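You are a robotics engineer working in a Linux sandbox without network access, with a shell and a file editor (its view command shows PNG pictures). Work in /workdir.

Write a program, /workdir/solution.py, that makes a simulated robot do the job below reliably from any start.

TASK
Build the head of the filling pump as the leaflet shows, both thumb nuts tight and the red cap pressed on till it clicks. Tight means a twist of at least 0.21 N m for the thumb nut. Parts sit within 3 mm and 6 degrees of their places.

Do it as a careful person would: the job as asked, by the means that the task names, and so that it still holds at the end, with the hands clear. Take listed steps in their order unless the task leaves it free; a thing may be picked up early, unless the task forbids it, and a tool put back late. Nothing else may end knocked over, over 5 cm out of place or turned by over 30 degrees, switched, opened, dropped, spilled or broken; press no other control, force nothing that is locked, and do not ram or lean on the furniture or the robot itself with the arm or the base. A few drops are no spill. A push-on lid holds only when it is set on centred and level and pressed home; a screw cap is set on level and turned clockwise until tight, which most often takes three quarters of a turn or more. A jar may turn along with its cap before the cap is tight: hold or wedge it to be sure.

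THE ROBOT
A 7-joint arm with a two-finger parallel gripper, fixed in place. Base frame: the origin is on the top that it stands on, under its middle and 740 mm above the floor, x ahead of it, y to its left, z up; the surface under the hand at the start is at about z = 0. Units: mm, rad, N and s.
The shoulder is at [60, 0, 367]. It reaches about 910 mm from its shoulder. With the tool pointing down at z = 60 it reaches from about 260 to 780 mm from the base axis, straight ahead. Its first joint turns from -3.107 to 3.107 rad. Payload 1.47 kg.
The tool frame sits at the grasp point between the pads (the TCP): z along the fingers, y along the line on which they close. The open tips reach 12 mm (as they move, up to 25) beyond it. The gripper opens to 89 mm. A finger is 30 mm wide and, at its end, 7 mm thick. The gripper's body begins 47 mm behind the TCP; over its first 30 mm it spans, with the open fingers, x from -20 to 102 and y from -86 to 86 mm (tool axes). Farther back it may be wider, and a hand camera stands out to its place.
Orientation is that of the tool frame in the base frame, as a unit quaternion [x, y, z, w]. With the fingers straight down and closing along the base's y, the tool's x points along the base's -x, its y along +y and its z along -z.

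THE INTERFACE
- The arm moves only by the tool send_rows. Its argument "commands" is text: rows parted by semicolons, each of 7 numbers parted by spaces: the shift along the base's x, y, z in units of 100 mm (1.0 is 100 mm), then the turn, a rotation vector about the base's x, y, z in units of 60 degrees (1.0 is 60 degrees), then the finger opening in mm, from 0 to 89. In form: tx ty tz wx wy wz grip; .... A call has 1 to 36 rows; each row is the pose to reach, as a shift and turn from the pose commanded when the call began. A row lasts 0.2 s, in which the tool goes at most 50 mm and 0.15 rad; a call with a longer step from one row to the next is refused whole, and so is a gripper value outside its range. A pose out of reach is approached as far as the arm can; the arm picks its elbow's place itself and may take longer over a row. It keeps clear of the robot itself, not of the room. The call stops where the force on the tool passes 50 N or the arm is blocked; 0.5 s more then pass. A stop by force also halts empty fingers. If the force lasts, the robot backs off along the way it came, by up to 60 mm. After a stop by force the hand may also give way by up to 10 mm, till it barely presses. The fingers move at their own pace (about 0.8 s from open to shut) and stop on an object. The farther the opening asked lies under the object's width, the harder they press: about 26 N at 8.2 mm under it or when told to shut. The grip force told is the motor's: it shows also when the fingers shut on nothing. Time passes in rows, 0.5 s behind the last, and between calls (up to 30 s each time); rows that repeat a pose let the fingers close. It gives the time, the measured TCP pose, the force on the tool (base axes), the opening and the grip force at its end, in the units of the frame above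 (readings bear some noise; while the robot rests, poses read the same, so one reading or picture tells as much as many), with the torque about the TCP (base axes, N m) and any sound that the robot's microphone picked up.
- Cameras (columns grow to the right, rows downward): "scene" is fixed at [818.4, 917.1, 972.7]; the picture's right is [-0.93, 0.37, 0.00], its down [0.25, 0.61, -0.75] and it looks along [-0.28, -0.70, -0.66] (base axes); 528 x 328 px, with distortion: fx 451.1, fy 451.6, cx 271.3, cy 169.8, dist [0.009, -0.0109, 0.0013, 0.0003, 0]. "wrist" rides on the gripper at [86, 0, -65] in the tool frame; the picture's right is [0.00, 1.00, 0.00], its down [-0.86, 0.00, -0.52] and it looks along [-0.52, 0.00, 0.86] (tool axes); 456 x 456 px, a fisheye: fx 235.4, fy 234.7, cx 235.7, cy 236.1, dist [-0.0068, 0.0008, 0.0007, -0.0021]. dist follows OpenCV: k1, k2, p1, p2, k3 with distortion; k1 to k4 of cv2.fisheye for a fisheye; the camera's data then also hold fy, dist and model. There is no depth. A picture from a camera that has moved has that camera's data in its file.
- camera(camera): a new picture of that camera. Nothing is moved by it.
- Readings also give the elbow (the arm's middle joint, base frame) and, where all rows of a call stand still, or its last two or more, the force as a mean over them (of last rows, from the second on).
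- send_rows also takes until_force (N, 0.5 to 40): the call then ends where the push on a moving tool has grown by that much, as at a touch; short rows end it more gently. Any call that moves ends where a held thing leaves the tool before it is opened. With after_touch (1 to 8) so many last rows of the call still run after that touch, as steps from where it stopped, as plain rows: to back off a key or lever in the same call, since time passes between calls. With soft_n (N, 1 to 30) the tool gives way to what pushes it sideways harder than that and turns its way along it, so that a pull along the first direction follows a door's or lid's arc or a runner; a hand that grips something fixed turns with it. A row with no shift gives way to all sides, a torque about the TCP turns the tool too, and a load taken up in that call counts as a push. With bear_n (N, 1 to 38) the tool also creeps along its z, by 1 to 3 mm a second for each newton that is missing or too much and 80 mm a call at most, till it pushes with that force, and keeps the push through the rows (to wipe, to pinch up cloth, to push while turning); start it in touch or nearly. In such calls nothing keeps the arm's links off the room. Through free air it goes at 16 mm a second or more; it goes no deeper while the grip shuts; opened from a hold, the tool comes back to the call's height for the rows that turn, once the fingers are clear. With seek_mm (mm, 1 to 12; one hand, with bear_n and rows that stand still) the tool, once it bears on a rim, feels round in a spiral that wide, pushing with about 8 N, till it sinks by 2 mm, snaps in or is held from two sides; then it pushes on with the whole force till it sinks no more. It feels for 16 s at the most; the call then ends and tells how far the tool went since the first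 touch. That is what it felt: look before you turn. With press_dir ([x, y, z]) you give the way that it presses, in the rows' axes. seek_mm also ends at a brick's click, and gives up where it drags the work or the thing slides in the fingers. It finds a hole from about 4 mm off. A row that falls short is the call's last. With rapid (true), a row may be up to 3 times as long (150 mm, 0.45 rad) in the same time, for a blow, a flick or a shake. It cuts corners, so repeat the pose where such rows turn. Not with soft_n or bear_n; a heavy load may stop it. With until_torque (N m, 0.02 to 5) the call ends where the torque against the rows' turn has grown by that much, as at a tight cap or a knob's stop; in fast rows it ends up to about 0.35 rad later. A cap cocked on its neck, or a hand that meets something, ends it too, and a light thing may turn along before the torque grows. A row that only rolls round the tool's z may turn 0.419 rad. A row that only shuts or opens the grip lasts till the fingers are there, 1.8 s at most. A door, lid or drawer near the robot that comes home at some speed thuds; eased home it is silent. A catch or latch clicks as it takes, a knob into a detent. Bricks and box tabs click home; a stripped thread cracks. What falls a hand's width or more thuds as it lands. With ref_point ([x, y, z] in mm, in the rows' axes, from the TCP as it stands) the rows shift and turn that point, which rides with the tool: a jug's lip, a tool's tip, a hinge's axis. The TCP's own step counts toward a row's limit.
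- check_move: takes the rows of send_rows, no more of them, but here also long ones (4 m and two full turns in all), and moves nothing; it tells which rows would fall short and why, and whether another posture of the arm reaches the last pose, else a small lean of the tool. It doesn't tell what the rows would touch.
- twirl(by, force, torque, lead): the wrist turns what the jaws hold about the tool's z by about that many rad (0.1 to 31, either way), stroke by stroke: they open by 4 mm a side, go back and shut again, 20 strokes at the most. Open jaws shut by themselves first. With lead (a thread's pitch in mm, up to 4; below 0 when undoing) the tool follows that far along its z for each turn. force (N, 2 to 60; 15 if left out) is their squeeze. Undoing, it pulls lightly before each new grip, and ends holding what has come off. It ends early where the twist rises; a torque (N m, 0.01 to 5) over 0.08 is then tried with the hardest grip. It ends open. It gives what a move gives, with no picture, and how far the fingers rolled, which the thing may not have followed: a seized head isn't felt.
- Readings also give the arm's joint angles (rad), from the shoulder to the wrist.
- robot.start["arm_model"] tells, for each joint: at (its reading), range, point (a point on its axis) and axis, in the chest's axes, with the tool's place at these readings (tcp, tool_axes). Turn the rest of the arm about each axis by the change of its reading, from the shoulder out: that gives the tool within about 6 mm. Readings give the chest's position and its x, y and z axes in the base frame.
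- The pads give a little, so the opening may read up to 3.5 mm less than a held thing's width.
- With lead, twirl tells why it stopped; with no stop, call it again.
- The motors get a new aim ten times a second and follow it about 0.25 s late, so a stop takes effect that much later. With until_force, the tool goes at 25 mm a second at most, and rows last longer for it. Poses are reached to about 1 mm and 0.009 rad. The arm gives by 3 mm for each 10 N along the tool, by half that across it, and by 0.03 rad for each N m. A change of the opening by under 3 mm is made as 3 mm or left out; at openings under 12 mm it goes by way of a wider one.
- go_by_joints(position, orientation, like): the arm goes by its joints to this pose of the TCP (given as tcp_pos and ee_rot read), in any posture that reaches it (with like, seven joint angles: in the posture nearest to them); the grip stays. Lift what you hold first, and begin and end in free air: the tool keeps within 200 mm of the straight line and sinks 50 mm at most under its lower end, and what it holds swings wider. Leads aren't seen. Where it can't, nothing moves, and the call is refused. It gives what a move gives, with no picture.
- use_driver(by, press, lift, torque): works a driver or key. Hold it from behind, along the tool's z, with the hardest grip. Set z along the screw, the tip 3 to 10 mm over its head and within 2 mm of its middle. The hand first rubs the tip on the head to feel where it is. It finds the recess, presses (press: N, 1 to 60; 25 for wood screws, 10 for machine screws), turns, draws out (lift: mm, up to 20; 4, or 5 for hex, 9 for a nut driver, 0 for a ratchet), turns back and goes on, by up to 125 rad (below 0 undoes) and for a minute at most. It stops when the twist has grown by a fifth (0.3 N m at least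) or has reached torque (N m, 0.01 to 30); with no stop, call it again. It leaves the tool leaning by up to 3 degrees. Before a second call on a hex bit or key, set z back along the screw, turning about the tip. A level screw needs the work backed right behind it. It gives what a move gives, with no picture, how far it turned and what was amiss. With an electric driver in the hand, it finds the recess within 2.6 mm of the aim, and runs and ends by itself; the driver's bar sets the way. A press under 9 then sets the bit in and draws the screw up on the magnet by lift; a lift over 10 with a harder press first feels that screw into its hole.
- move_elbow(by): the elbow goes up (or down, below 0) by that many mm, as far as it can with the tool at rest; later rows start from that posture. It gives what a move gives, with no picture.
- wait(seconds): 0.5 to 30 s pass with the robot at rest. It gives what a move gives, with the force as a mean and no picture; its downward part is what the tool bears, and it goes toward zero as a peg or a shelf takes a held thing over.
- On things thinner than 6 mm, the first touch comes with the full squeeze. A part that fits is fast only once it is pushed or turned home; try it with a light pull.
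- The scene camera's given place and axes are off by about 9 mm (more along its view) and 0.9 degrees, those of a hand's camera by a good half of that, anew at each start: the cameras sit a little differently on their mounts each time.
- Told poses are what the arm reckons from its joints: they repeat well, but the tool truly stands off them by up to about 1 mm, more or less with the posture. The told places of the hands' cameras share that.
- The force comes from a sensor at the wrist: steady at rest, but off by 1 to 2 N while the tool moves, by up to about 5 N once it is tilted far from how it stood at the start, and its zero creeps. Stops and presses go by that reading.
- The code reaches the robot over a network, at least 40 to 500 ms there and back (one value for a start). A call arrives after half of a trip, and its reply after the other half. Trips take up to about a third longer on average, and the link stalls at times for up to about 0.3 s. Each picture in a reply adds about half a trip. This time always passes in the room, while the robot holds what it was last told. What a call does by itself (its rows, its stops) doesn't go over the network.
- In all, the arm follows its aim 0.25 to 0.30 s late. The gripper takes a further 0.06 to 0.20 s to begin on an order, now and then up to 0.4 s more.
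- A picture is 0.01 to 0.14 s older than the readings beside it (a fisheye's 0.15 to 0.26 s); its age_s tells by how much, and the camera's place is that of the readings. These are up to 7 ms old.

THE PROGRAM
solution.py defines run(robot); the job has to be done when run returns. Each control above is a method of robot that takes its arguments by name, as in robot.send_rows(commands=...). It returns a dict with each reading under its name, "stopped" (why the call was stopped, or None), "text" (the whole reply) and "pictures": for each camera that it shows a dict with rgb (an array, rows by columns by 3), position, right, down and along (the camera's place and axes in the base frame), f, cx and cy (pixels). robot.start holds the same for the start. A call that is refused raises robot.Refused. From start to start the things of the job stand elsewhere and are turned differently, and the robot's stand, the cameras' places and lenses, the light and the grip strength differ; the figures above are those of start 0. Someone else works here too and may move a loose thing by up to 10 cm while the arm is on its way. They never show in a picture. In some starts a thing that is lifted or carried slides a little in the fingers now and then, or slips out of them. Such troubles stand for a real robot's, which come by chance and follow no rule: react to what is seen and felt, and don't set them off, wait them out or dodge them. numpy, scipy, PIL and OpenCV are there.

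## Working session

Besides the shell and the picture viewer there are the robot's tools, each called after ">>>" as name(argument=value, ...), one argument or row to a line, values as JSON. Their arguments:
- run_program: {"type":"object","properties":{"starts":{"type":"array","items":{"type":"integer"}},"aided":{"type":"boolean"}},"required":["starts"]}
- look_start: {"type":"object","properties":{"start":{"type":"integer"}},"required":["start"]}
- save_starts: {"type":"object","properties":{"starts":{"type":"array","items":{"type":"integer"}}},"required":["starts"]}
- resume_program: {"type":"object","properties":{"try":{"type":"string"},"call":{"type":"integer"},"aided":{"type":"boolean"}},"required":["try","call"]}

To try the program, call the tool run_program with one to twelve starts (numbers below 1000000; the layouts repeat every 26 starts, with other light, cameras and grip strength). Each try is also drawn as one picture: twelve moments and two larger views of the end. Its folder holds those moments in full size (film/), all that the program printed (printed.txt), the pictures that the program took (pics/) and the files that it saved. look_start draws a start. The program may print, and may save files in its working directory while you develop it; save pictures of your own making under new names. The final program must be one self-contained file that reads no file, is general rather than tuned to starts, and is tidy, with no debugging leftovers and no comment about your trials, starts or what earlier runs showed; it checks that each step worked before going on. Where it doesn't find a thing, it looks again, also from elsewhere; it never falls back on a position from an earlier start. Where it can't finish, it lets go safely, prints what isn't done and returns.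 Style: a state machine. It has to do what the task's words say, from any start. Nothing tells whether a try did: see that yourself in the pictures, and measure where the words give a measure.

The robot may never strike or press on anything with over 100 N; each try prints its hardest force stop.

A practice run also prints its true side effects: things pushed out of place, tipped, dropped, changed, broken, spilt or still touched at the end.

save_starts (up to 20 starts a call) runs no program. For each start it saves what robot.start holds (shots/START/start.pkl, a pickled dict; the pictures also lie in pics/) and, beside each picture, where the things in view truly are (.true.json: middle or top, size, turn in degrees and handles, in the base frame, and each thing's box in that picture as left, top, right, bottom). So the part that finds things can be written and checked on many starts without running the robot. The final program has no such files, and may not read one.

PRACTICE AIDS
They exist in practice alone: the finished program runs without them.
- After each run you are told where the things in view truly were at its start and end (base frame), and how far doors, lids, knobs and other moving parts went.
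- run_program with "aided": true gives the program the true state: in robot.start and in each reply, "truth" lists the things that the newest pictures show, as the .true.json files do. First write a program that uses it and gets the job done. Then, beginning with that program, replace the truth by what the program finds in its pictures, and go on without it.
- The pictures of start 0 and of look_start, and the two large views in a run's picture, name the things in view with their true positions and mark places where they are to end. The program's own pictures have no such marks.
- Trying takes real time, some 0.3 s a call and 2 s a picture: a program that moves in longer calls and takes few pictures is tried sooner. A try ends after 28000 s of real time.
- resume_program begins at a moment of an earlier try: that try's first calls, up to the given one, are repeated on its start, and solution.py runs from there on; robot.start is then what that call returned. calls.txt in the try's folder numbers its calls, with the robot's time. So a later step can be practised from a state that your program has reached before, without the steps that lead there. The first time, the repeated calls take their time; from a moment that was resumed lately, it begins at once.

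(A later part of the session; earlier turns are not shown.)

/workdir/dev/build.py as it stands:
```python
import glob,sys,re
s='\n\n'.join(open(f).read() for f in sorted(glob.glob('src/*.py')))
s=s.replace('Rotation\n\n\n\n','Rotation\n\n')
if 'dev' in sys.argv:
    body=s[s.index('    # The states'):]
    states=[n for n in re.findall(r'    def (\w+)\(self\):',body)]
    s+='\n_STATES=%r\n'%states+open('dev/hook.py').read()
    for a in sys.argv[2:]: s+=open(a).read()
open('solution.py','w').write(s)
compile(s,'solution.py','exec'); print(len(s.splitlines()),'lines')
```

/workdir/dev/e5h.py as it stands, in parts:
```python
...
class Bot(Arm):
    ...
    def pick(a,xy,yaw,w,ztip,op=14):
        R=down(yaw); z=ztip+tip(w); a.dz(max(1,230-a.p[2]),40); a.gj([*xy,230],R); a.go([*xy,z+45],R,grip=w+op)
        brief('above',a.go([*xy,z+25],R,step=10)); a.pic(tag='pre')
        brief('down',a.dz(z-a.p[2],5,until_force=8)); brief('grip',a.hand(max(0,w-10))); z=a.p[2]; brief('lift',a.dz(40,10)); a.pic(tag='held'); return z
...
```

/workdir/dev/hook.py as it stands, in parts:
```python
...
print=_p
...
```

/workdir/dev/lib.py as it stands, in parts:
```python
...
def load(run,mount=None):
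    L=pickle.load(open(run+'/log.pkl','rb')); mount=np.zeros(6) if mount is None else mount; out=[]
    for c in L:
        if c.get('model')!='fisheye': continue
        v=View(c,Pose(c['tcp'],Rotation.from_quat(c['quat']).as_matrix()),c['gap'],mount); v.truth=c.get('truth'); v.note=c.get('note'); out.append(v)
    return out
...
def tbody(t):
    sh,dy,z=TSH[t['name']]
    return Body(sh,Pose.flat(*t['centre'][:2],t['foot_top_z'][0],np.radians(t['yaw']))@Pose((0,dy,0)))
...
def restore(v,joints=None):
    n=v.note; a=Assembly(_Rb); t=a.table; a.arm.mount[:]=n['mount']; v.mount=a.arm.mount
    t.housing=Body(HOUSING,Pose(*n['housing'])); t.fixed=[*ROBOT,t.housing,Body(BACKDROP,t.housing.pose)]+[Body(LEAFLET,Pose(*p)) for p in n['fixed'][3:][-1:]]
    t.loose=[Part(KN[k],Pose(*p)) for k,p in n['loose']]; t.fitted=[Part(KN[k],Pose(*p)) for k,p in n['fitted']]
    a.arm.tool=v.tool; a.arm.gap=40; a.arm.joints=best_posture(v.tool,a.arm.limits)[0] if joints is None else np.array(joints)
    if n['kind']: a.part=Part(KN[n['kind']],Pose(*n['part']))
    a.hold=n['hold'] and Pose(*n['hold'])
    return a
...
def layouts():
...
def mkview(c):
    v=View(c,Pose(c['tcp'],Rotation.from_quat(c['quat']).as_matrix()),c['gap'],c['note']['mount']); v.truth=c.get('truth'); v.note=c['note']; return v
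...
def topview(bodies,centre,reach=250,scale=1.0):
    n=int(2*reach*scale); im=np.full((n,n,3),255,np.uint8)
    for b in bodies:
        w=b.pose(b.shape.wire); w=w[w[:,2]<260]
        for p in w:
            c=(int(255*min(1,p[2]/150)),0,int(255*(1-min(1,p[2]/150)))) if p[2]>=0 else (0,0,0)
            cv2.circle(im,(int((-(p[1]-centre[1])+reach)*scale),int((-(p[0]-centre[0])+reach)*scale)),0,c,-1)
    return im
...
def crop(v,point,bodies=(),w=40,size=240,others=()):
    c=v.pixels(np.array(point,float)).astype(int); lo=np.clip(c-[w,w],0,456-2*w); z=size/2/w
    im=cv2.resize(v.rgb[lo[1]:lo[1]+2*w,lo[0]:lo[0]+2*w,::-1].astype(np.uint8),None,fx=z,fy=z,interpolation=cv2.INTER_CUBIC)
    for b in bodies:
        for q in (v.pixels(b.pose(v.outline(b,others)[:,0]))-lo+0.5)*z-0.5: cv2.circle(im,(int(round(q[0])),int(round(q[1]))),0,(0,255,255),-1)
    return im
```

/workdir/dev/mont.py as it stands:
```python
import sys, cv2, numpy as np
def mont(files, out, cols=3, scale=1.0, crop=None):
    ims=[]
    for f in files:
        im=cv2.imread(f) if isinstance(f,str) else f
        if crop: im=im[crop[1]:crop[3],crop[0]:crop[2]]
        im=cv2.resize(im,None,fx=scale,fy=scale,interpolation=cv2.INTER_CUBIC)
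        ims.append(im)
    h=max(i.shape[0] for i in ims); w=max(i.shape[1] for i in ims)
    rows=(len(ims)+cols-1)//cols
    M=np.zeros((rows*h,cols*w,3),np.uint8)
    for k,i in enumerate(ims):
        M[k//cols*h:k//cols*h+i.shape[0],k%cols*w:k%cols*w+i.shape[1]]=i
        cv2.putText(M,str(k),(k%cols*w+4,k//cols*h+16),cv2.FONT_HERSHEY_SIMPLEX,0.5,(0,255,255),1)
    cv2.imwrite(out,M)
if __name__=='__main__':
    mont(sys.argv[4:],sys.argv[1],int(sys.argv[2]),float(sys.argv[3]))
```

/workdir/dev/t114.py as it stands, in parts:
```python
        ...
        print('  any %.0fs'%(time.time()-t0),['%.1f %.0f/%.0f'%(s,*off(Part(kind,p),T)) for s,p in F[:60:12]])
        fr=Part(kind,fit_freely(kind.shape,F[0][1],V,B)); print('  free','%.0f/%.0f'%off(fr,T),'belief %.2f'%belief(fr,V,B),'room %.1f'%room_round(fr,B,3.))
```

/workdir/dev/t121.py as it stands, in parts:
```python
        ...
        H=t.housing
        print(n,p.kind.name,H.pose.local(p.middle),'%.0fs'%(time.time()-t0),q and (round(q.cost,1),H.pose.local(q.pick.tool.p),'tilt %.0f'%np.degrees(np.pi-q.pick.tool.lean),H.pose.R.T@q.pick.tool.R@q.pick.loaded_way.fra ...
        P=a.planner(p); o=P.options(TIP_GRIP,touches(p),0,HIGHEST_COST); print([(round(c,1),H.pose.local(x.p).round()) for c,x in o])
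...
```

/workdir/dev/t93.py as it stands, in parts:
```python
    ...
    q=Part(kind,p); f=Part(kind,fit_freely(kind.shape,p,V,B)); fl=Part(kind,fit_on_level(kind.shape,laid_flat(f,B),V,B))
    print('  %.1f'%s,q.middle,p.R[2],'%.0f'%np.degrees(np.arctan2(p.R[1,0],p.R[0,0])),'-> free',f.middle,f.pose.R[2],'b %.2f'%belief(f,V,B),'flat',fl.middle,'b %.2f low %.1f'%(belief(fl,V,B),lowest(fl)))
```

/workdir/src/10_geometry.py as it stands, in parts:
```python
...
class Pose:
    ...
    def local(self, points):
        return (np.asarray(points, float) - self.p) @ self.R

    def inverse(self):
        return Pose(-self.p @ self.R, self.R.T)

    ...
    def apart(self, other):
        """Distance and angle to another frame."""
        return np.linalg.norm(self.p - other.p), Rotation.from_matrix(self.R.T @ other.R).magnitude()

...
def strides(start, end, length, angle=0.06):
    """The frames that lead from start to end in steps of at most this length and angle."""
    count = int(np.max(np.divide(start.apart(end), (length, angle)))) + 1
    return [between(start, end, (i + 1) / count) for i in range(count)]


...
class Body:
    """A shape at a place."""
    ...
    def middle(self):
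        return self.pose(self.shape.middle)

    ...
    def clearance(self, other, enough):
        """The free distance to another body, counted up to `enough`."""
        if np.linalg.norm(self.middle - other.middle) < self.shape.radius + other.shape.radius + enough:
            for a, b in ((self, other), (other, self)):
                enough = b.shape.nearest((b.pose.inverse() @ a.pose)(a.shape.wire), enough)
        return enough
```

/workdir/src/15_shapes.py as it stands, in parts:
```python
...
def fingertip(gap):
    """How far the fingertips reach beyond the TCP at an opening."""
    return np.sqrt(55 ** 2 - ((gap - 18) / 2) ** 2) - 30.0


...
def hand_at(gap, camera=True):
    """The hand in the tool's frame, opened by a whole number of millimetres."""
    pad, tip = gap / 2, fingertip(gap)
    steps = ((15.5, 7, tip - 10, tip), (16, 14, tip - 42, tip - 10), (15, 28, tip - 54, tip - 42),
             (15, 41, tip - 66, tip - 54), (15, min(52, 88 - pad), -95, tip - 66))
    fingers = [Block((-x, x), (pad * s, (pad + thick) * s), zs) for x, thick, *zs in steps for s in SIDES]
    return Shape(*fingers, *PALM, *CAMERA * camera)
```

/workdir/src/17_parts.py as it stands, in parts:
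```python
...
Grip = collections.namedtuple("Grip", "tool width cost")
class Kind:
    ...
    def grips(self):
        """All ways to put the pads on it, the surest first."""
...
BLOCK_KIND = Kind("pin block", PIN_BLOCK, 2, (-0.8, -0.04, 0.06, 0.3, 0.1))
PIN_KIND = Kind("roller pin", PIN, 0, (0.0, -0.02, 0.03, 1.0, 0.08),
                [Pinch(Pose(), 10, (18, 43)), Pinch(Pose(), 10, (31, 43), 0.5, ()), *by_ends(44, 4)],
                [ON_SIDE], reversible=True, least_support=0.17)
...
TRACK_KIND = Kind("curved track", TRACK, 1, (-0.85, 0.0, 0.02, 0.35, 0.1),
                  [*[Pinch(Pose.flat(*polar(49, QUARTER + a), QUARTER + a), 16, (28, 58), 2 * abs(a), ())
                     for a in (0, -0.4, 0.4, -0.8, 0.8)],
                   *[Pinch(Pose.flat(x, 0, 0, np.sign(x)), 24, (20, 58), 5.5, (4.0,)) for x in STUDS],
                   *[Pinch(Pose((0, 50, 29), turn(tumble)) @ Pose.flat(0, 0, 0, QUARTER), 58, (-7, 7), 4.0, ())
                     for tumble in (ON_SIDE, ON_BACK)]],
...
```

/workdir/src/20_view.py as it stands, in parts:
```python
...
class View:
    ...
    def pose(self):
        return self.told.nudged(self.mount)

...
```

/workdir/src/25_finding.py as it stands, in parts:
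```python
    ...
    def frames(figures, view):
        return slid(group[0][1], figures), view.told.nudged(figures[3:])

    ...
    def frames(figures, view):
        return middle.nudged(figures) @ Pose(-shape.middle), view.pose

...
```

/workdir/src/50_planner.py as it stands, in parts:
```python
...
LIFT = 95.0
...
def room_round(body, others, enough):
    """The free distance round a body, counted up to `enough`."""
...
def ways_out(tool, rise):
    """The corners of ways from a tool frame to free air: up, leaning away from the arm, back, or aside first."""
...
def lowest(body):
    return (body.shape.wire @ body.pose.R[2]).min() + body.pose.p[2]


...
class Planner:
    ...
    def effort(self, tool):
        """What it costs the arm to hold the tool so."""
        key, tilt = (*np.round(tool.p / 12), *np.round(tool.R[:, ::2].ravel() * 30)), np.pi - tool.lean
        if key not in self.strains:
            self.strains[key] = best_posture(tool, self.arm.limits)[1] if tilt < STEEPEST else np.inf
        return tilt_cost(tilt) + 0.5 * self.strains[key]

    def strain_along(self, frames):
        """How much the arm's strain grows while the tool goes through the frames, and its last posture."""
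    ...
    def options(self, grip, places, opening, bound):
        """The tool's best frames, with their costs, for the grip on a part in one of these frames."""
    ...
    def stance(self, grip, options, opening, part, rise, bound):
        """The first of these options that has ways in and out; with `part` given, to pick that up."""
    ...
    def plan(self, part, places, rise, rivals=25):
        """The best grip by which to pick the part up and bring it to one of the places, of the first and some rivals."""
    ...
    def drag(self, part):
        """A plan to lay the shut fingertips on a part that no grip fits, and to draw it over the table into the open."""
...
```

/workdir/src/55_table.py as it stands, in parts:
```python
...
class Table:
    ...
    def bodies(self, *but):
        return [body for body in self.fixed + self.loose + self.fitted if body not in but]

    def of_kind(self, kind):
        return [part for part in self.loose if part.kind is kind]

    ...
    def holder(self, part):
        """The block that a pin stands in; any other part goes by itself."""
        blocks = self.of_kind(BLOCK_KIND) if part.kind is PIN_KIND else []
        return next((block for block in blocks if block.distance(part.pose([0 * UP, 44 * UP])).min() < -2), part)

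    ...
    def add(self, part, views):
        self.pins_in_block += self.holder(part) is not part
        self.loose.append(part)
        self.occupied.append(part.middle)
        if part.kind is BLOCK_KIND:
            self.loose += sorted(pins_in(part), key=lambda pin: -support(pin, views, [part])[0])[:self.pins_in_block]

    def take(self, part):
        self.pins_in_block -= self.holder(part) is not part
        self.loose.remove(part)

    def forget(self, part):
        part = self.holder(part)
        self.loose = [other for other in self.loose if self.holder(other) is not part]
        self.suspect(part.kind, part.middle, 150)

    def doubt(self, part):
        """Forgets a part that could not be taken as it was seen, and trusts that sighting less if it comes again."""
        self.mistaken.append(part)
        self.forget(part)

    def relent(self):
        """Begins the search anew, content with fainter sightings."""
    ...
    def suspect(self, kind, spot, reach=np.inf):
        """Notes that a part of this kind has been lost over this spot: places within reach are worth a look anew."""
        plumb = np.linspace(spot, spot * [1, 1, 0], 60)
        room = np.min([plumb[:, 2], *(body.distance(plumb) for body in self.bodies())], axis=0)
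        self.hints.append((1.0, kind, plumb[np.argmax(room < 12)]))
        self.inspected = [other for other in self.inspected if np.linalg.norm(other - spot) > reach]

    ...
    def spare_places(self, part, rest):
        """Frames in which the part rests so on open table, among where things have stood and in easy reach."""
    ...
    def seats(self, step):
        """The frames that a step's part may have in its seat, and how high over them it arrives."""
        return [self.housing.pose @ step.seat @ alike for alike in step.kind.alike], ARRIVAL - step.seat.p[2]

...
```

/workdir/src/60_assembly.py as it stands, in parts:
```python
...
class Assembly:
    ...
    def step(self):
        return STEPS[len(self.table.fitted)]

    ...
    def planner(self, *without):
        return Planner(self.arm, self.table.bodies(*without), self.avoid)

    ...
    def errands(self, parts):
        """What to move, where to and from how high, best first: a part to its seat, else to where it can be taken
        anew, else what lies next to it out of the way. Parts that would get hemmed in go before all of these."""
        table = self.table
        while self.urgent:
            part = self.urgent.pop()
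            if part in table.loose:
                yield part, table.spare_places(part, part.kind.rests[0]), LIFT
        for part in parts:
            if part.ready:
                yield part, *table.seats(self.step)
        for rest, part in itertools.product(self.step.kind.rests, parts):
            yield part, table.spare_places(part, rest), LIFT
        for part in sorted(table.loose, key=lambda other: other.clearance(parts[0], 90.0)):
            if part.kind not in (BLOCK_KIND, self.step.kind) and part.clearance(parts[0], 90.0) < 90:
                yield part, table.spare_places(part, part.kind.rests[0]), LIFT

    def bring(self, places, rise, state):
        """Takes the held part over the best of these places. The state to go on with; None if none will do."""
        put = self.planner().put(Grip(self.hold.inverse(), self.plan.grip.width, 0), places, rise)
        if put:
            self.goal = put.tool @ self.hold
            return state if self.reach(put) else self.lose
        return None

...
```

```bash
cd /workdir; python - <<'E'
def sub(f,a,b,n=1):
    s=open(f).read(); assert s.count(a)==n,(f,a,s.count(a))
    open(f,'w').write(s.replace(a,b))
sub('src/55_table.py','''        self.mistaken.append(part)
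        self.forget(part)
''','''        self.mistaken.append(part)
        self.take(part)
        self.suspect(part.kind, part.middle, 150)
''')
sub('src/55_table.py','''[:self.pins_in_block]
''','''[:self.pins_in_block]
            self.suspect(PIN_KIND, part.middle, 50)
''')
sub('src/55_table.py','if part.kind is PIN_KIND else []','if part.kind is PIN_KIND and abs(part.pose.R[2, 2]) > 0.95 else []')
E
for s in 198 192; do echo "=== $s"; grep -E "DROP|Setback|CRASH|REFUSED|add |== drag|limit|truth|cost|False" runs/034_start$s/trace.txt | cut -c1-150 | awk '$1>200' | head -92; done
```

```text
=== 198
219  440    rotor star [162.1 330.3 9.0] cost 2.00 tilt 0 tips [-0.0 -11.5 10.0] w 24 ways 1 1 q [1.32 0.04 -0.05 2.68 0.00 0.42 0.38]
242  480    curved track [254.4 -8.1 29.0] cost 2.18 tilt 10 tips [0.0 49.0 39.6] w 16 ways 1 1 q [0.27 -0.51 -0.28 3.03 -0.45 0.73 -0.79]
252  497    DROP curved track grasp [235 -1 77]
259  508 Setback: the curved track slipped out
271  528    truth ('track', (271.0, -13.0, 36.0), 90)
271  528    add curved track [271 -12 36] zaxis [-1.0 0.1 -0.0] b 0.50
271  528    cover [431.1 -90.1 10.0] cost 0.97 tilt 0 tips [0.0 41.0 8.0] w 12 ways 1 1 q [-0.33 0.04 0.03 2.69 -0.00 0.41 2.54]
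287  593 Setback: the cover had to be set aside
297  606    truth ('cover', (301.0, -219.0, 10.0), 0)
297  606    add cover [301 -218 10] zaxis [0.0 0.0 1.0] b 0.53
297  606    cover [300.9 -218.4 10.0] cost 0.87 tilt 0 tips [0.0 41.0 8.0] w 12 ways 1 1 q [-0.76 0.09 0.02 2.63 -0.00 0.43 0.04]
312  662 Setback: the cover had to be set aside
323  678    truth ('cover', (423.0, -98.0, 10.0), 0)
323  678    add cover [423 -96 10] zaxis [0.0 0.0 1.0] b 0.51
323  678    cover [423.1 -96.4 10.0] cost 0.87 tilt 0 tips [0.0 41.0 8.0] w 12 ways 1 1 q [-0.24 0.21 -0.02 2.45 0.01 0.48 -0.01]
339  735 Setback: the cover had to be set aside
349  748    truth ('cover', (299.0, -220.0, 10.0), 0)
349  748    add cover [299 -219 10] zaxis [0.0 0.0 1.0] b 0.53
349  748    cover [299.3 -218.9 10.0] cost 0.87 tilt 0 tips [0.0 41.0 8.0] w 12 ways 1 1 q [-0.78 0.08 0.04 2.63 -0.01 0.43 0.04]
364  801 Setback: the cover had to be set aside
374  815    truth ('cover', (423.0, -97.0, 10.0), 0)
374  815    add cover [423 -97 10] zaxis [0.0 0.0 1.0] b 0.49
374  815    cover [423.4 -96.5 10.0] cost 0.87 tilt 0 tips [0.0 41.0 8.0] w 12 ways 1 1 q [-0.28 0.21 0.02 2.45 -0.01 0.48 0.01]
389  866 Setback: the cover had to be set aside
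399  879    truth ('cover', (301.0, -220.0, 10.0), 0)
399  879    add cover [301 -219 10] zaxis [0.0 0.0 1.0] b 0.53
399  879    cover [300.9 -218.8 10.0] cost 0.87 tilt 0 tips [0.0 41.0 8.0] w 12 ways 1 1 q [-0.72 0.09 -0.02 2.63 0.00 0.43 0.04]
404  906    follow cover False [301 -219 10] [0.0 0.0 0.0] s 0.00
405  908 Setback: the cover has gone
415  921    truth ('cover', (228.0, -170.0, 10.0), 0)
425  957    truth ('cover', (228.0, -170.0, 10.0), 0)
425  957    add cover [229 -169 10] zaxis [0.0 0.0 1.0] b 0.57
425  957    cover [228.7 -168.9 10.0] cost 1.12 tilt 0 tips [0.0 41.0 8.0] w 12 ways 1 3 q [-0.77 -0.16 -0.02 2.92 -0.01 0.38 0.03]
442 1010 Setback: the cover had to be set aside
452 1023    truth ('cover', (300.0, -221.0, 10.0), 0)
452 1023    add cover [301 -220 10] zaxis [0.0 0.0 1.0] b 0.53
452 1023    cover [300.6 -219.6 10.0] cost 0.87 tilt 0 tips [0.0 41.0 8.0] w 12 ways 1 1 q [-0.76 0.09 0.02 2.63 -0.00 0.43 0.04]
467 1071 Setback: the cover had to be set aside
477 1086    truth ('cover', (423.0, -97.0, 10.0), 0)
477 1086    add cover [423 -96 10] zaxis [0.0 0.0 1.0] b 0.49
477 1086    cover [423.1 -96.2 10.0] cost 0.87 tilt 0 tips [0.0 41.0 8.0] w 12 ways 1 1 q [-0.24 0.21 -0.02 2.45 0.01 0.48 -0.01]
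490 1136 Setback: the cover had to be set aside
500 1148    truth ('cover', (299.0, -221.0, 10.0), 0)
500 1148    add cover [300 -220 10] zaxis [0.0 0.0 1.0] b 0.53
500 1148    cover [299.6 -220.1 10.0] cost 0.87 tilt 0 tips [0.0 41.0 8.0] w 12 ways 1 1 q [-0.75 0.09 0.00 2.63 -0.00 0.43 0.04]
515 1196 Setback: the cover had to be set aside
526 1212    truth ('cover', (423.0, -98.0, 10.0), 0)
526 1212    add cover [423 -97 10] zaxis [0.0 0.0 1.0] b 0.55
526 1212    cover [423.1 -97.5 9.9] cost 0.87 tilt 0 tips [0.0 41.0 8.0] w 12 ways 1 1 q [-0.24 0.21 -0.02 2.45 0.01 0.48 -0.01]
542 1268 Setback: the cover had to be set aside
542 1268 Setback: no way to take the curved track
542 1268 == drag 7 tcp [328 -248 120]
547 1299 Setback: the curved track is nowhere to be seen
557 1312    truth ('cover', (300.0, -221.0, 10.0), 0) ('track', (271.0, -14.0, 36.0), 90)
557 1312    add cover [301 -220 10] zaxis [0.0 0.0 1.0] b 0.52
570 1356    truth ('track', (271.0, -14.0, 36.0), 90)
570 1356    add curved track [271 -13 36] zaxis [1.0 -0.1 -0.0] b 0.41
570 1356    cover [300.7 -219.7 10.0] cost 0.87 tilt 0 tips [0.0 41.0 8.0] w 12 ways 1 1 q [-0.75 0.09 0.00 2.63 -0.00 0.43 0.04]
585 1418 Setback: the cover had to be set aside
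596 1434    truth ('cover', (423.0, -98.0, 10.0), 0)
596 1434    add cover [424 -97 10] zaxis [0.0 0.0 1.0] b 0.53
596 1434    cover [423.7 -96.5 10.0] cost 0.87 tilt 0 tips [0.0 41.0 8.0] w 12 ways 1 1 q [-0.25 0.21 -0.01 2.44 0.00 0.48 -0.01]
612 1484 Setback: the cover had to be set aside
622 1497    truth ('cover', (300.0, -220.0, 10.0), 0)
622 1497    add cover [300 -219 10] zaxis [0.0 0.0 1.0] b 0.52
622 1497    cover [300.0 -219.4 10.0] cost 0.87 tilt 0 tips [0.0 41.0 8.0] w 12 ways 1 1 q [-0.75 0.09 0.01 2.63 -0.00 0.43 0.04]
637 1546 Setback: the cover had to be set aside
648 1562    truth ('cover', (423.0, -98.0, 10.0), 0)
648 1562    add cover [423 -97 10] zaxis [0.0 -0.0 1.0] b 0.53
648 1562    cover [423.1 -96.6 9.9] cost 0.87 tilt 0 tips [0.0 41.0 8.0] w 12 ways 1 1 q [-0.24 0.21 -0.02 2.45 0.01 0.48 -0.01]
664 1610 Setback: the cover had to be set aside
674 1622    truth ('cover', (300.0, -220.0, 10.0), 0)
674 1622    add cover [300 -219 10] zaxis [0.0 0.0 1.0] b 0.51
674 1622    cover [300.0 -219.1 10.0] cost 0.87 tilt 0 tips [0.0 41.0 8.0] w 12 ways 1 1 q [-0.77 0.09 0.02 2.63 -0.01 0.43 0.04]
690 1681 Setback: the cover slipped out
701 1697    truth ('cover', (424.0, -96.0, 10.0), 0)
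701 1697    add cover [424 -94 10] zaxis [-0.0 -0.0 1.0] b 0.50
701 1697    cover [424.3 -94.4 10.0] cost 0.87 tilt 0 tips [0.0 41.0 8.0] w 12 ways 1 1 q [-0.24 0.21 -0.01 2.44 0.01 0.48 -0.01]
717 1744 Setback: the cover had to be set aside
727 1756    truth ('cover', (300.0, -220.0, 10.0), 0)
727 1756    add cover [300 -219 10] zaxis [0.0 0.0 1.0] b 0.52
727 1756    cover [300.1 -219.0 10.0] cost 0.87 tilt 0 tips [0.0 41.0 8.0] w 12 ways 1 1 q [-0.72 0.09 -0.02 2.63 0.00 0.43 0.04]
741 1801 Setback: the cover had to be set aside
=== 192
212  425    roller [716.5 48.5 11.0] cost 0.87 tilt 0 tips [-0.0 6.0 4.5] w 26 ways 1 1 q [0.07 0.91 0.01 1.27 -0.01 0.96 0.08]
237  466    rotor star [602.4 -18.5 9.0] cost 1.69 tilt 10 tips [-0.0 -13.8 8.6] w 24 ways 1 1 q [-0.18 0.50 0.12 2.03 0.18 0.54 -1.18]
261  501    curved track [210.3 -168.1 29.0] cost 1.69 tilt 10 tips [0.0 49.0 39.6] w 16 ways 1 1 q [-0.59 -0.39 -0.18 2.97 -0.42 0.62 -1.08]
276  526    DROP curved track insert [428 -75 175]
282  534 Setback: the curved track slipped out
291  550    truth ('track', (536.0, -173.0, 35.0), 90)
301  598    truth ('track', (536.0, -173.0, 35.0), 90)
312  647    truth ('track', (536.0, -173.0, 35.0), 90)
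312  647    add curved track [537 -174 34] zaxis [-0.8 0.6 0.0] b 0.36
312  647    curved track [537.1 -173.5 34.3] cost 4.74 tilt 0 tips [0.0 41.0 29.0] w 58 ways 1 1 q [-0.38 0.35 0.04 2.08 -0.02 0.71 -1.25]
330  715 Setback: the curved track had to be set aside
339  730    truth ('track', (555.0, 177.0, 35.0), 90)
339  730    add curved track [555 176 34] zaxis [-0.3 1.0 0.0] b 0.44
339  730    curved track [555.3 176.4 34.3] cost 4.61 tilt 82 tips [-19.1 45.1 42.1] w 16 ways 2 1 q [1.08 0.96 -0.19 1.61 -1.09 1.54 0.60]
358  801 Setback: the curved track had to be set aside
367  816    truth ('track', (633.0, -15.0, 29.0), 0)
367  816    add curved track [633 -17 29] zaxis [0.0 -0.0 1.0] b 0.61
367  816    curved track [633.0 -16.6 29.0] cost 1.46 tilt 0 tips [0.0 49.0 30.0] w 16 ways 1 1 q [-0.06 0.55 -0.02 1.82 0.01 0.77 0.13]
381  877 Setback: the curved track had to be set aside
391  890    truth ('track', (342.0, 101.0, 29.0), 0)
391  890    add curved track [343 101 29] zaxis [0.0 -0.0 1.0] b 0.56
391  890    curved track [342.7 100.6 28.9] cost 1.46 tilt 0 tips [0.0 49.0 30.0] w 16 ways 1 1 q [0.26 -0.19 -0.01 2.85 -0.00 0.48 -0.01]
406  946 Setback: the curved track had to be set aside
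415  962    truth ('track', (554.0, 176.0, 29.0), 0)
415  962    add curved track [555 175 29] zaxis [0.0 0.0 1.0] b 0.53
415  962    curved track [554.6 175.2 29.0] cost 1.46 tilt 0 tips [0.0 49.0 30.0] w 16 ways 1 1 q [0.31 0.43 -0.02 2.02 0.01 0.69 0.03]
430 1019 Setback: the curved track had to be set aside
439 1035    truth ('track', (625.0, 202.0, 29.0), 0)
439 1035    add curved track [626 201 29] zaxis [0.0 0.0 1.0] b 0.63
439 1035    curved track [625.7 201.4 29.0] cost 1.46 tilt 0 tips [0.0 49.0 30.0] w 16 ways 1 1 q [0.29 0.64 0.01 1.67 -0.01 0.83 0.04]
454 1088 Setback: the curved track had to be set aside
463 1103    truth ('track', (555.0, 176.0, 29.0), 0)
463 1103    add curved track [555 175 29] zaxis [0.0 0.0 1.0] b 0.55
463 1103    curved track [555.1 175.4 29.0] cost 1.46 tilt 0 tips [0.0 49.0 30.0] w 16 ways 1 1 q [0.30 0.43 -0.01 2.02 0.01 0.69 0.03]
478 1164 Setback: the curved track had to be set aside
487 1179    truth ('track', (626.0, 201.0, 29.0), 0)
487 1179    add curved track [626 201 29] zaxis [0.0 0.0 1.0] b 0.60
487 1179    curved track [626.0 201.4 29.0] cost 1.46 tilt 0 tips [0.0 49.0 30.0] w 16 ways 1 1 q [0.30 0.64 -0.00 1.67 0.00 0.83 0.04]
503 1236 Setback: the curved track had to be set aside
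513 1250    truth ('track', (342.0, 102.0, 29.0), 0)
513 1250    add curved track [342 101 29] zaxis [0.0 -0.0 1.0] b 0.60
513 1250    curved track [342.1 101.4 28.9] cost 1.46 tilt 0 tips [0.0 49.0 30.0] w 16 ways 1 1 q [0.25 -0.19 0.01 2.85 0.00 0.48 -0.01]
528 1310 Setback: the curved track had to be set aside
537 1326    truth ('track', (555.0, 176.0, 29.0), 0)
537 1326    add curved track [555 175 29] zaxis [0.0 0.0 1.0] b 0.56
537 1326    curved track [555.3 175.4 29.0] cost 1.46 tilt 0 tips [0.0 49.0 30.0] w 16 ways 1 1 q [0.28 0.43 0.01 2.02 -0.01 0.69 0.04]
552 1379 Setback: the curved track had to be set aside
552 1379 Setback: the curved track is nowhere to be seen
561 1396    truth ('track', (625.0, 201.0, 29.0), 0)
561 1396    add curved track [626 201 29] zaxis [0.0 -0.0 1.0] b 0.63
561 1396    curved track [625.6 200.9 29.0] cost 1.46 tilt 0 tips [0.0 49.0 30.0] w 16 ways 1 1 q [0.30 0.64 0.00 1.67 -0.00 0.83 0.04]
577 1451 Setback: the curved track had to be set aside
587 1465    truth ('track', (343.0, 101.0, 29.0), 0)
587 1465    add curved track [343 101 29] zaxis [0.0 0.0 1.0] b 0.58
587 1465    curved track [343.0 100.5 29.0] cost 1.46 tilt 0 tips [0.0 49.0 30.0] w 16 ways 1 1 q [0.27 -0.19 -0.02 2.85 -0.01 0.48 0.01]
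602 1519 Setback: the curved track had to be set aside
611 1534    truth ('track', (555.0, 176.0, 29.0), 0)
611 1534    add curved track [555 176 29] zaxis [0.0 0.0 1.0] b 0.52
611 1534    curved track [555.5 175.6 29.0] cost 1.46 tilt 0 tips [0.0 49.0 30.0] w 16 ways 1 1 q [0.29 0.43 0.00 2.02 -0.00 0.69 0.03]
626 1594 Setback: the curved track had to be set aside
636 1608    truth ('track', (344.0, 101.0, 29.0), 0)
636 1608    add curved track [344 100 29] zaxis [0.0 -0.0 1.0] b 0.57
636 1608    curved track [343.8 100.4 29.0] cost 1.46 tilt 0 tips [0.0 49.0 30.0] w 16 ways 1 1 q [0.27 -0.19 -0.02 2.85 -0.01 0.48 0.01]
651 1660 Setback: the curved track had to be set aside
660 1675    truth ('track', (555.0, 176.0, 29.0), 0)
660 1675    add curved track [555 176 29] zaxis [0.0 0.0 1.0] b 0.55
660 1675    curved track [555.0 176.0 29.0] cost 1.46 tilt 0 tips [0.0 49.0 30.0] w 16 ways 1 1 q [0.31 0.43 -0.02 2.02 0.01 0.69 0.03]
675 1729 Setback: the curved track had to be set aside
684 1744    truth ('track', (626.0, 201.0, 29.0), 0)
684 1744    add curved track [627 200 29] zaxis [0.0 0.0 1.0] b 0.61
684 1744    curved track [626.5 200.4 29.0] cost 1.46 tilt 0 tips [0.0 49.0 30.0] w 16 ways 1 1 q [0.31 0.64 -0.01 1.66 0.01 0.83 0.03]
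707 1803    tube guide [459.3 110.2 21.0] cost 0.94 tilt 0 tips [0.0 0.0 23.0] w 70 ways 1 1 q [0.22 0.18 0.05 2.45 -0.02 0.51 -0.67]
721 1826    DROP tube guide insert [383 -29 150]
727 1835 Setback: the tube guide slipped out
736 1848    truth ('guide', (278.0, 76.0, 21.0), 0)
745 1875    truth ('guide', (278.0, 76.0, 21.0), 0)
745 1875    add tube guide [279 76 21] zaxis [0.0 0.0 1.0] b 0.53
745 1875    tube guide [278.7 75.7 21.0] cost 1.76 tilt 10 tips [0.0 0.0 25.6] w 70 ways 1 1 q [0.03 -0.35 0.25 3.01 0.46 0.59 0.81]
768 1928    cover [286.6 -287.8 10.0] cost 0.88 tilt 0 tips [0.0 41.0 8.0] w 12 ways 1 1 q [-1.05 -0.02 0.12 2.77 0.01 0.40 -0.25]
794 1968    thumb nut [165.7 -412.1 8.0] cost 1.49 tilt 0 tips [-0.0 6.0 4.0] w 28.5 ways 1 1 q [-1.33 0.26 0.01 2.39 -0.00 0.49 -0.01]
844 2190    thumb nut [38.3 -259.2 8.0] cost 1.80 tilt 0 tips [-0.0 6.0 4.0] w 28.5 ways 1 1 q [-1.61 -0.19 -0.03 2.98 -0.02 0.36 -0.84]
879 2399    red cap [329.8 -457.0 10.0] cost 1.67 tilt 0 tips [0.0 0.0 4.5] w 22 ways 1 1 q [-1.04 0.50 -0.00 2.00 0.00 0.64 0.01]
893 2422    DROP red cap insert [429 -75 170]
899 2431 Setback: the red cap slipped out
908 2446    truth ('t cap', (427.0, -74.0, 147.0), 0)
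908 2446    add red cap [428 -75 148] zaxis [0.0 0.0 1.0] b 0.62
908 2446    red cap [428.3 -74.9 148.2] cost 1.40 tilt 0 tips [-0.0 6.0 2.0] w 22 ways 1 1 q [-0.25 -0.21 0.04 2.47 0.01 0.88 0.57]
```

```bash
cd /workdir; awk '$1>=541 && $1<=548' runs/034_start198/trace.txt | cut -c1-200; grep -E "pic [0-9]+" runs/034_start192/trace.txt | awk '$1>=360 && $1<=385'; grep -E "pic [0-9]+" runs/034_start198/trace.txt | awk '$1>=268 && $1<=280';  awk '$1>=367 && $1<=381' runs/034_start192/trace.txt | cut -c1-200;
```

```text
542 1268 Setback: the cover had to be set aside
542 1268 == choose 7 tcp [328 -248 120]
542 1268 Setback: no way to take the curved track
542 1268    cpu 18
542 1268 == drag 7 tcp [328 -248 120]
547 1299 == choose 7 tcp [293 39 215]
547 1299 Setback: the curved track is nowhere to be seen
547 1299 == choose 7 tcp [293 39 215]
547 1299 == inspect 7 tcp [293 39 215]
361  805   pic 85
363  808   pic 86
365  813   pic 87
367  816   pic 88
370  851   pic 89
372  856   pic 90
376  861   pic 91
384  880   pic 92
268  523   pic 57
271  528   pic 58
275  564   pic 59
277  569   pic 60
367  816   pic 88
367  816    spot [635 -11 12] sight track 0.91 [633 -17 29] l0 off (2, 0) | track 0.91 [633 -17 29] l0 off (2, 0)
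367  816    truth ('track', (633.0, -15.0, 29.0), 0)
367  816    add curved track [633 -17 29] zaxis [0.0 -0.0 1.0] b 0.61
367  816    cpu 31
367  816 == choose 7 tcp [634 -12 117]
367  816 == approach 7 tcp [634 -12 117]
367  816    curved track [633.0 -16.6 29.0] cost 1.46 tilt 0 tips [0.0 49.0 30.0] w 16 ways 1 1 q [-0.06 0.55 -0.02 1.82 0.01 0.77 0.13]
370  851   pic 89
370  851    follow curved track True [633 -17 29] [-0.3 -0.2 -0.0] s 0.77
371  856 == grasp 7 tcp [628 -42 56]
372  856   pic 90
372  856    follow curved track True [633 -17 29] [0.0 0.1 -0.0] s 0.71
375  861 == carry 7 tcp [626 -43 150]
376  861   pic 91
376  861    hold curved track d [-0.23 1.00 -0.08] [0.0 0.0 -0.9] s 0.77 ('true-est', '[-0.2 -1.0 0.6]', 'tilt', 0)
376  861 == park 7 tcp [626 -43 150]
377  864 == set_down 7 tcp [349 76 155]
379  873    send_rows until=4 [349.3 75.7 54.8] F [0.3 -0.3 -2.4] T [0.020 0.020 -0.010] gap 16.5 27.8 stopped in row 24:   
381  877 Setback: the curved track had to be set aside
381  877 == choose 7 tcp [349 75 120]
381  877 == inspect 7 tcp [349 75 120]
```

```bash
cd /workdir; cat > dev/t122.py <<'E'
from lib import *
L=pickle.load(open('runs/034_start192/log.pkl','rb'))
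v=mkview(L[90]); a=restore(v); t=a.table
print([ (p.kind.name,p.middle.round()) for p in t.loose]); print([(p.kind.name,t.housing.pose.local(p.middle).round()) for p in t.fitted])
p=t.of_kind(TRACK_KIND)[0]; print(p.pose.R,p.ready, t.fixed[-1].pose.p,t.fixed[-1].pose.yaw)
t0=time.time(); q=a.planner(p).plan(p,*t.seats(a.step)); print(q and q.cost,time.time()-t0)
P=a.planner(p)
for g in p.kind.grips[:40]:
    put=P.put(g,*t.seats(a.step))
    o=P.options(g,[p.pose@x for x in p.kind.alike],g.width+12,12)
    print(round(g.cost,2),g.width,g.tool.p.round(1),'put',put and round(put.cost,2),'pick',[round(c,2) for c,_ in o])
E
OMP_NUM_THREADS=1 timeout 500 python dev/t122.py; sed -n '541,549p' runs/034_start198/calls.txt; grep -n "drag" runs/034_start198/printed.txt | head
```

```text
[('red cap', array([ 330., -457.,   10.])), ('pin block', array([623., 101.,   8.])), ('cover', array([ 287., -288.,   10.])), ('tube guide', array([459., 110.,  21.])), ('thumb nut', array([ 166., -412.,    8.])), ('thumb nut', array([  38., -259.,    8.])), ('curved track', array([633., -17.,  29.]))]
[('roller pin', array([  0., -26.,  97.])), ('roller pin', array([23., 13., 97.])), ('roller pin', array([-23.,  13.,  97.])), ('roller', array([  0., -26.,  97.])), ('roller', array([23., 13., 97.])), ('roller', array([-23.,  13.,  97.])), ('rotor star', array([ -0.,  -6., 117.]))]
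[[-0.98 -0.21  0.  ]
 [ 0.21 -0.98 -0.  ]
 [-0.   -0.    1.  ]] True [ 599.16 -312.19    0.  ] -2.3449227935202153
1.4643811242929705 0.8914694786071777
0.62 16 [-0. 49. 51.] put None pick [np.float64(0.0)]
0.62 16 [-0. 49. 55.] put 0.84 pick [np.float64(0.0)]
0.62 16 [-0.  49.  57.5] put 0.77 pick [np.float64(0.0)]
0.62 16 [-0. 49. 62.] put 0.78 pick [np.float64(0.0)]
0.62 16 [ 0. 49. 51.] put None pick [np.float64(0.18)]
0.62 16 [ 0. 49. 55.] put 0.9 pick [np.float64(0.18)]
0.62 16 [ 0.  49.  57.5] put 0.85 pick [np.float64(0.18)]
0.62 16 [ 0. 49. 62.] put 0.87 pick [np.float64(0.18)]
0.67 16 [ 4.3 49.  64.2] put 0.65 pick [np.float64(0.04)]
0.67 16 [-4.3 49.  64.2] put 0.69 pick [np.float64(0.29)]
0.67 16 [-4.3 49.  64.2] put 0.68 pick [np.float64(0.04)]
0.67 16 [ 4.3 49.  64.2] put 0.67 pick [np.float64(0.23)]
0.69 16 [ 4.3 49.  59.7] put None pick [np.float64(0.04)]
0.69 16 [-4.3 49.  59.7] put None pick [np.float64(0.29)]
0.69 16 [-4.3 49.  59.7] put None pick [np.float64(0.04)]
0.69 16 [ 4.3 49.  59.7] put None pick [np.float64(0.24)]
0.69 16 [ 4.3 49.  57.2] put None pick [np.float64(0.04)]
0.69 16 [-4.3 49.  57.2] put None pick [np.float64(0.29)]
0.69 16 [-4.3 49.  57.2] put None pick [np.float64(0.04)]
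0.69 16 [ 4.3 49.  57.2] put None pick [np.float64(0.24)]
0.7 16 [ 4.3 49.  53.2] put None pick [np.float64(0.04)]
0.7 16 [-4.3 49.  53.2] put None pick [np.float64(0.29)]
0.7 16 [-4.3 49.  53.2] put None pick [np.float64(0.04)]
0.7 16 [ 4.3 49.  53.2] put None pick [np.float64(0.24)]
0.73 16 [ 8.5 49.  65.6] put 1.32 pick [np.float64(0.15)]
0.73 16 [-8.5 49.  65.6] put 1.29 pick [np.float64(0.5)]
0.73 16 [-8.5 49.  65.6] put 1.2 pick [np.float64(0.15)]
0.73 16 [ 8.5 49.  65.6] put 1.35 pick []
1.42 16 [19.1 45.1 51. ] put None pick [np.float64(0.0)]
1.42 16 [19.1 45.1 55. ] put None pick [np.float64(0.0)]
1.42 16 [19.1 45.1 57.5] put None pick [np.float64(0.0)]
1.42 16 [19.1 45.1 62. ] put None pick [np.float64(0.0)]
1.42 16 [19.1 45.1 51. ] put None pick [np.float64(0.1)]
1.42 16 [19.1 45.1 55. ] put None pick [np.float64(0.1)]
1.42 16 [19.1 45.1 57.5] put None pick [np.float64(0.1)]
1.42 16 [19.1 45.1 62. ] put None pick [np.float64(0.1)]
1.42 16 [-19.1  45.1  51. ] put None pick [np.float64(0.0)]
1.42 16 [-19.1  45.1  55. ] put None pick [np.float64(0.0)]
1.42 16 [-19.1  45.1  57.5] put None pick [np.float64(0.0)]
1.42 16 [-19.1  45.1  62. ] put None pick [np.float64(0.0)]
541 1287.0 s send_rows
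542 1289.1 s go_by_joints
543 1293.5 s send_rows
544 1295.8 s send_rows
545 1298.7 s send_rows
546 1300.5 s send_rows
547 1302.5 s go_by_joints
548 1302.6 s camera
549 1305.2 s go_by_joints
```

```bash
cd /workdir; cat > dev/t123.py <<'E'
from lib import *
L=pickle.load(open('runs/034_start198/log.pkl','rb'))
v=mkview(L[59]); a=restore(v); t=a.table
p=t.of_kind(TRACK_KIND)[0]; print(p.pose.p,p.pose.R,lowest(p),p.pose(p.shape.wire)[:,2].max(),t.housing.pose.p,t.housing.pose.yaw)
V=[mkview(L[i]) for i in (55,56,57,58)]
ims=[crop(x,p.middle,[p],110,300) for x in V]
tv=cv2.resize(topview(t.bodies(),p.middle,250,1.2),(600,600))
cv2.imwrite('v/a.png',np.hstack([np.vstack([np.hstack(ims[:2]),np.hstack(ims[2:])]),tv]))
q=a.planner(p).drag(p); print(q and (q.pick.tool.p,q.pick.tool.R,q.pick.tool((0,0,fingertip(0))),q.pick.tool.R@q.pick.loaded_way.frames[0].p))
E
OMP_NUM_THREADS=1 timeout 500 python dev/t123.py
```

```text
[299.06 -22.21  57.65] [[ 0.1   0.04 -0.99]
 [ 0.94  0.33  0.11]
 [ 0.33 -0.94 -0.  ]] 0.44976079997697127 91.18100365421395 [355.3  150.82   0.  ] -1.5713653646876626
(array([293.66,  39.19, 121.4 ]), array([[ 0.96,  0.13, -0.25],
       [ 0.13, -0.99, -0.03],
       [-0.25,  0.  , -0.97]]), array([287.71,  38.41,  97.89]), array([-15.61, -78.46,  -0.  ]))
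```

View /workdir/v/a.png

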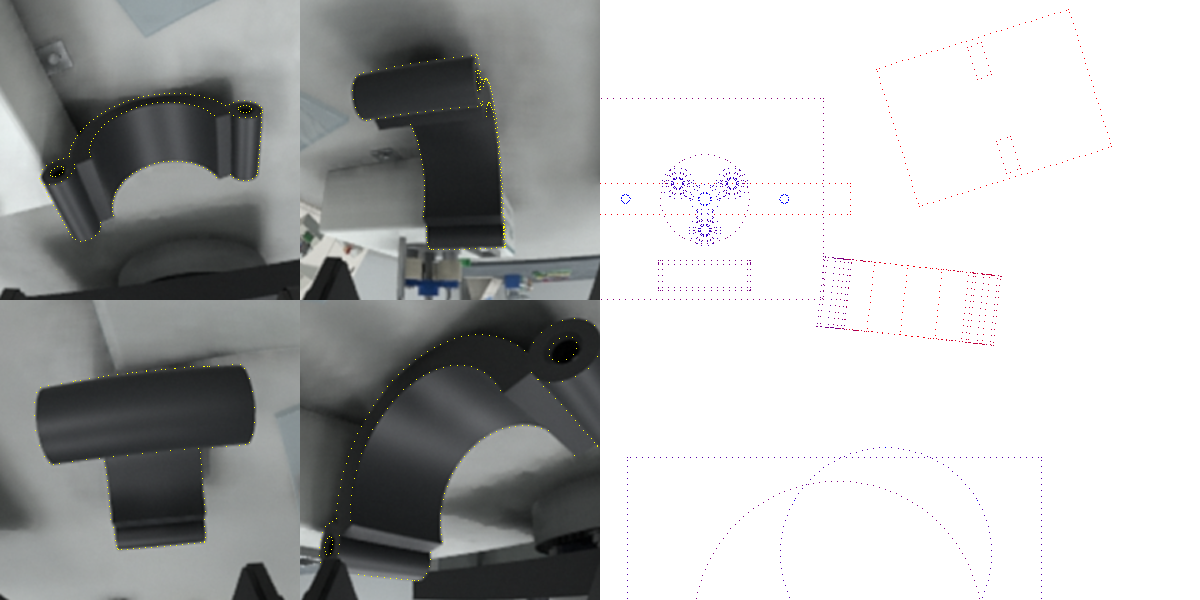

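```bash
cd /workdir; cat > dev/t124.py <<'E'
from lib import *
L=pickle.load(open('runs/034_start198/log.pkl','rb'))
v=mkview(L[59]); a=restore(v); t=a.table
t.occupied=[tbody(x).middle for x in layouts()[198%26][2] if x['name']!='leaflet']
p=t.of_kind(TRACK_KIND)[0]; P=a.planner(p)
starts=[p.pose@x for x in p.kind.alike]
n=0
for g in p.kind.grips:
    o=P.options(g,starts,g.width+12,12)
    if g.width==58 and not o:
        tl=min((s@g.tool for s in starts),key=lambda x:np.pi-x.lean)
        if tl.lean>2: print('  58',g.tool.p.round(1),'tilt %.0f'%np.degrees(np.pi-tl.lean),'effort %.1f'%P.effort(tl),'low %.1f'%lowest(Body(hand_at(58),tl)),'room %.1f'%room_round(Body(hand_at(70),tl),P.bodies,12.))
    if o and n<25:
        n+=1
        st=P.stance(g,o,g.width+12,p,LIFT,12)
        print(round(g.cost,2),g.width,g.tool.p.round(1),'pick',[(round(c,2),round(np.degrees(np.pi-x.lean))) for c,x in o],'stance',st and round(st.cost,2),'put',[ (lambda q:q and round(q.cost,1))(P.put(g,t.spare_places(p,r),LIFT)) for r in p.kind.rests] if st else '')
E
OMP_NUM_THREADS=1 timeout 500 python dev/t124.py
```

```text
  58 [-0.  37.8 29. ] tilt 19 effort 0.4 low -3.4 room 12.0
  58 [ 0.  37.8 29. ] tilt 19 effort 0.4 low -3.4 room 12.0
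  58 [-0.  33.8 29. ] tilt 19 effort 0.4 low 0.4 room 12.0
  58 [ 0.  33.8 29. ] tilt 19 effort 0.4 low 0.4 room 12.0
5.11 58 [-0.  31.3 29. ] pick [(np.float64(0.88), 19), (np.float64(0.91), 19)] stance None put 
5.11 58 [ 0.  31.3 29. ] pick [(np.float64(0.88), 19), (np.float64(0.91), 19)] stance None put 
6.22 58 [-0.  26.8 29. ] pick [(np.float64(0.44), 19), (np.float64(0.47), 19)] stance None put 
6.22 58 [ 0.  26.8 29. ] pick [(np.float64(0.44), 19), (np.float64(0.47), 19)] stance None put 
```

```bash
cd /workdir; cat > dev/t125.py <<'E'
from lib import *
L=pickle.load(open('runs/034_start198/log.pkl','rb'))
v=mkview(L[59]); a=restore(v); t=a.table
p=t.of_kind(TRACK_KIND)[0]; P=a.planner(p)
starts=[p.pose@x for x in p.kind.alike]
g=[g for g in p.kind.grips if g.width==58 and abs(g.tool.p[1]-31.3)<0.1]
for g in g:
  for c,tool in P.options(g,starts,70,12):
    print('tool',tool.p,tool.R[:,0],tool.R[:,2],'room',room_round(p,P.bodies,2.0))
    for way in list(ways_out(tool,LIFT))[:9]:
        fr=[f for x,y in itertools.pairwise([tool,*way]) for f in strides(x,y,14,0.1)]
        print('  end %.1f'%room_round(Body(hand_at(70),way[-1]),P.bodies,9.),'open %.1f'%min(room_round(Body(hand_at(70),f),P.bodies+[p],2.) for f in fr),'load %.1f'%min(room_round(Body(p.shape,f@tool.inverse()@p.pose),P.bodies,2.) for f in fr),'strain',P.strain_along([tool,*fr[::-2][::-1]])[0])
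E
OMP_NUM_THREADS=1 timeout 500 python dev/t125.py
```

```text
tool [271.46  -8.89  28.  ] [0.1  0.94 0.33] [ 0.04  0.33 -0.94] room 0.7443786952942517
  end 9.0 open 2.0 load 2.0 strain inf
  end 9.0 open 2.0 load 2.0 strain inf
  end 9.0 open 2.0 load 2.0 strain inf
  end 9.0 open 2.0 load 2.0 strain inf
  end 9.0 open 2.0 load 2.0 strain inf
  end 9.0 open -5.8 load 2.0 strain inf
  end 9.0 open -3.9 load 1.1 strain inf
  end 9.0 open -4.6 load 2.0 strain inf
  end 9.0 open 2.0 load -1.0 strain inf
tool [271.46  -8.89  28.  ] [-0.1  -0.94 -0.33] [ 0.04  0.33 -0.94] room 0.7443786952942517
  end 9.0 open 2.0 load 2.0 strain inf
  end 9.0 open 2.0 load 2.0 strain inf
  end 9.0 open 2.0 load 2.0 strain inf
  end 9.0 open 2.0 load 2.0 strain inf
  end 9.0 open 2.0 load 2.0 strain inf
  end 9.0 open -5.8 load 2.0 strain inf
  end 9.0 open -3.9 load 1.1 strain inf
  end 9.0 open -4.6 load 2.0 strain inf
  end 9.0 open 2.0 load -1.0 strain inf
tool [271.46  -8.89  28.  ] [0.1  0.94 0.33] [ 0.04  0.33 -0.94] room 0.7443786952942517
  end 9.0 open 2.0 load 2.0 strain inf
  end 9.0 open 2.0 load 2.0 strain inf
  end 9.0 open 2.0 load 2.0 strain inf
  end 9.0 open 2.0 load 2.0 strain inf
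  end 9.0 open 2.0 load 2.0 strain inf
  end 9.0 open -5.8 load 2.0 strain inf
  end 9.0 open -3.9 load 1.1 strain inf
  end 9.0 open -4.6 load 2.0 strain inf
  end 9.0 open 2.0 load -1.0 strain inf
tool [271.46  -8.89  28.  ] [-0.1  -0.94 -0.33] [ 0.04  0.33 -0.94] room 0.7443786952942517
  end 9.0 open 2.0 load 2.0 strain inf
  end 9.0 open 2.0 load 2.0 strain inf
  end 9.0 open 2.0 load 2.0 strain inf
  end 9.0 open 2.0 load 2.0 strain inf
  end 9.0 open 2.0 load 2.0 strain inf
  end 9.0 open -5.8 load 2.0 strain inf
  end 9.0 open -3.9 load 1.1 strain inf
  end 9.0 open -4.6 load 2.0 strain inf
  end 9.0 open 2.0 load -1.0 strain inf
```

```bash
cd /workdir; python - <<'E'
def sub(f,a,b,n=1):
    s=open(f).read(); assert s.count(a)==n,(f,a,s.count(a))
    open(f,'w').write(s.replace(a,b))
sub('src/60_assembly.py','''        for part in sorted(table.loose, key=lambda other: other.clearance(parts[0], 90.0)):
            if part.kind not in (BLOCK_KIND, self.step.kind) and part.clearance(parts[0], 90.0) < 90:
                yield part, table.spare_places(part, part.kind.rests[0]), LIFT
''','''        for part in sorted(table.loose, key=lambda other: other.clearance(parts[0], 90.0)):
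            gap = part.clearance(parts[0], 90.0)
            if part.kind not in (BLOCK_KIND, self.step.kind) and gap < 90:
                places = table.spare_places(part, part.kind.rests[0])
                yield part, [place for place in places if parts[0].clearance(Body(part.shape, place), 140.0) > gap + 40], LIFT
''')
sub('src/60_assembly.py','''        put = self.planner().put(Grip(self.hold.inverse(), self.plan.grip.width, 0), places, rise)
        if put:
            self.goal = put.tool @ self.hold
''','''        grip = self.plan.grip
        if np.any(np.greater(self.hold.apart(grip.tool.inverse()), (2.5, 0.05))):
            grip = grip._replace(tool=self.hold.inverse())
        put = self.planner().put(grip, places, rise)
        if put:
            self.goal = put.tool @ grip.tool.inverse()
''')
E
python dev/build.py; python dev/lint.py; grep -h "hold curved track" runs/0[23]*/trace.txt | awk '{print $7,$8,$9}' | tr -d '[]' | python -c "
import sys,numpy as np
A=np.array([[float(x) for x in l.split()] for l in sys.stdin]); print(len(A),A.mean(0),A.std(0),np.percentile(np.abs(A),[90,99],axis=0))"; grep -c "track had to be set aside" runs/*/printed.txt | grep -v ":0"
```

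```text
2012 lines
undefined names ['np']
undefined attrs ['start', 'COARSE', '_replace']
unused []
long [(1682, 126)]
146 [-0.05856164  0.24184932  0.23726027] [0.69300812 1.19540788 1.01849642] [[0.975  1.33   0.55  ]
 [2.3365 3.816  4.292 ]]
```

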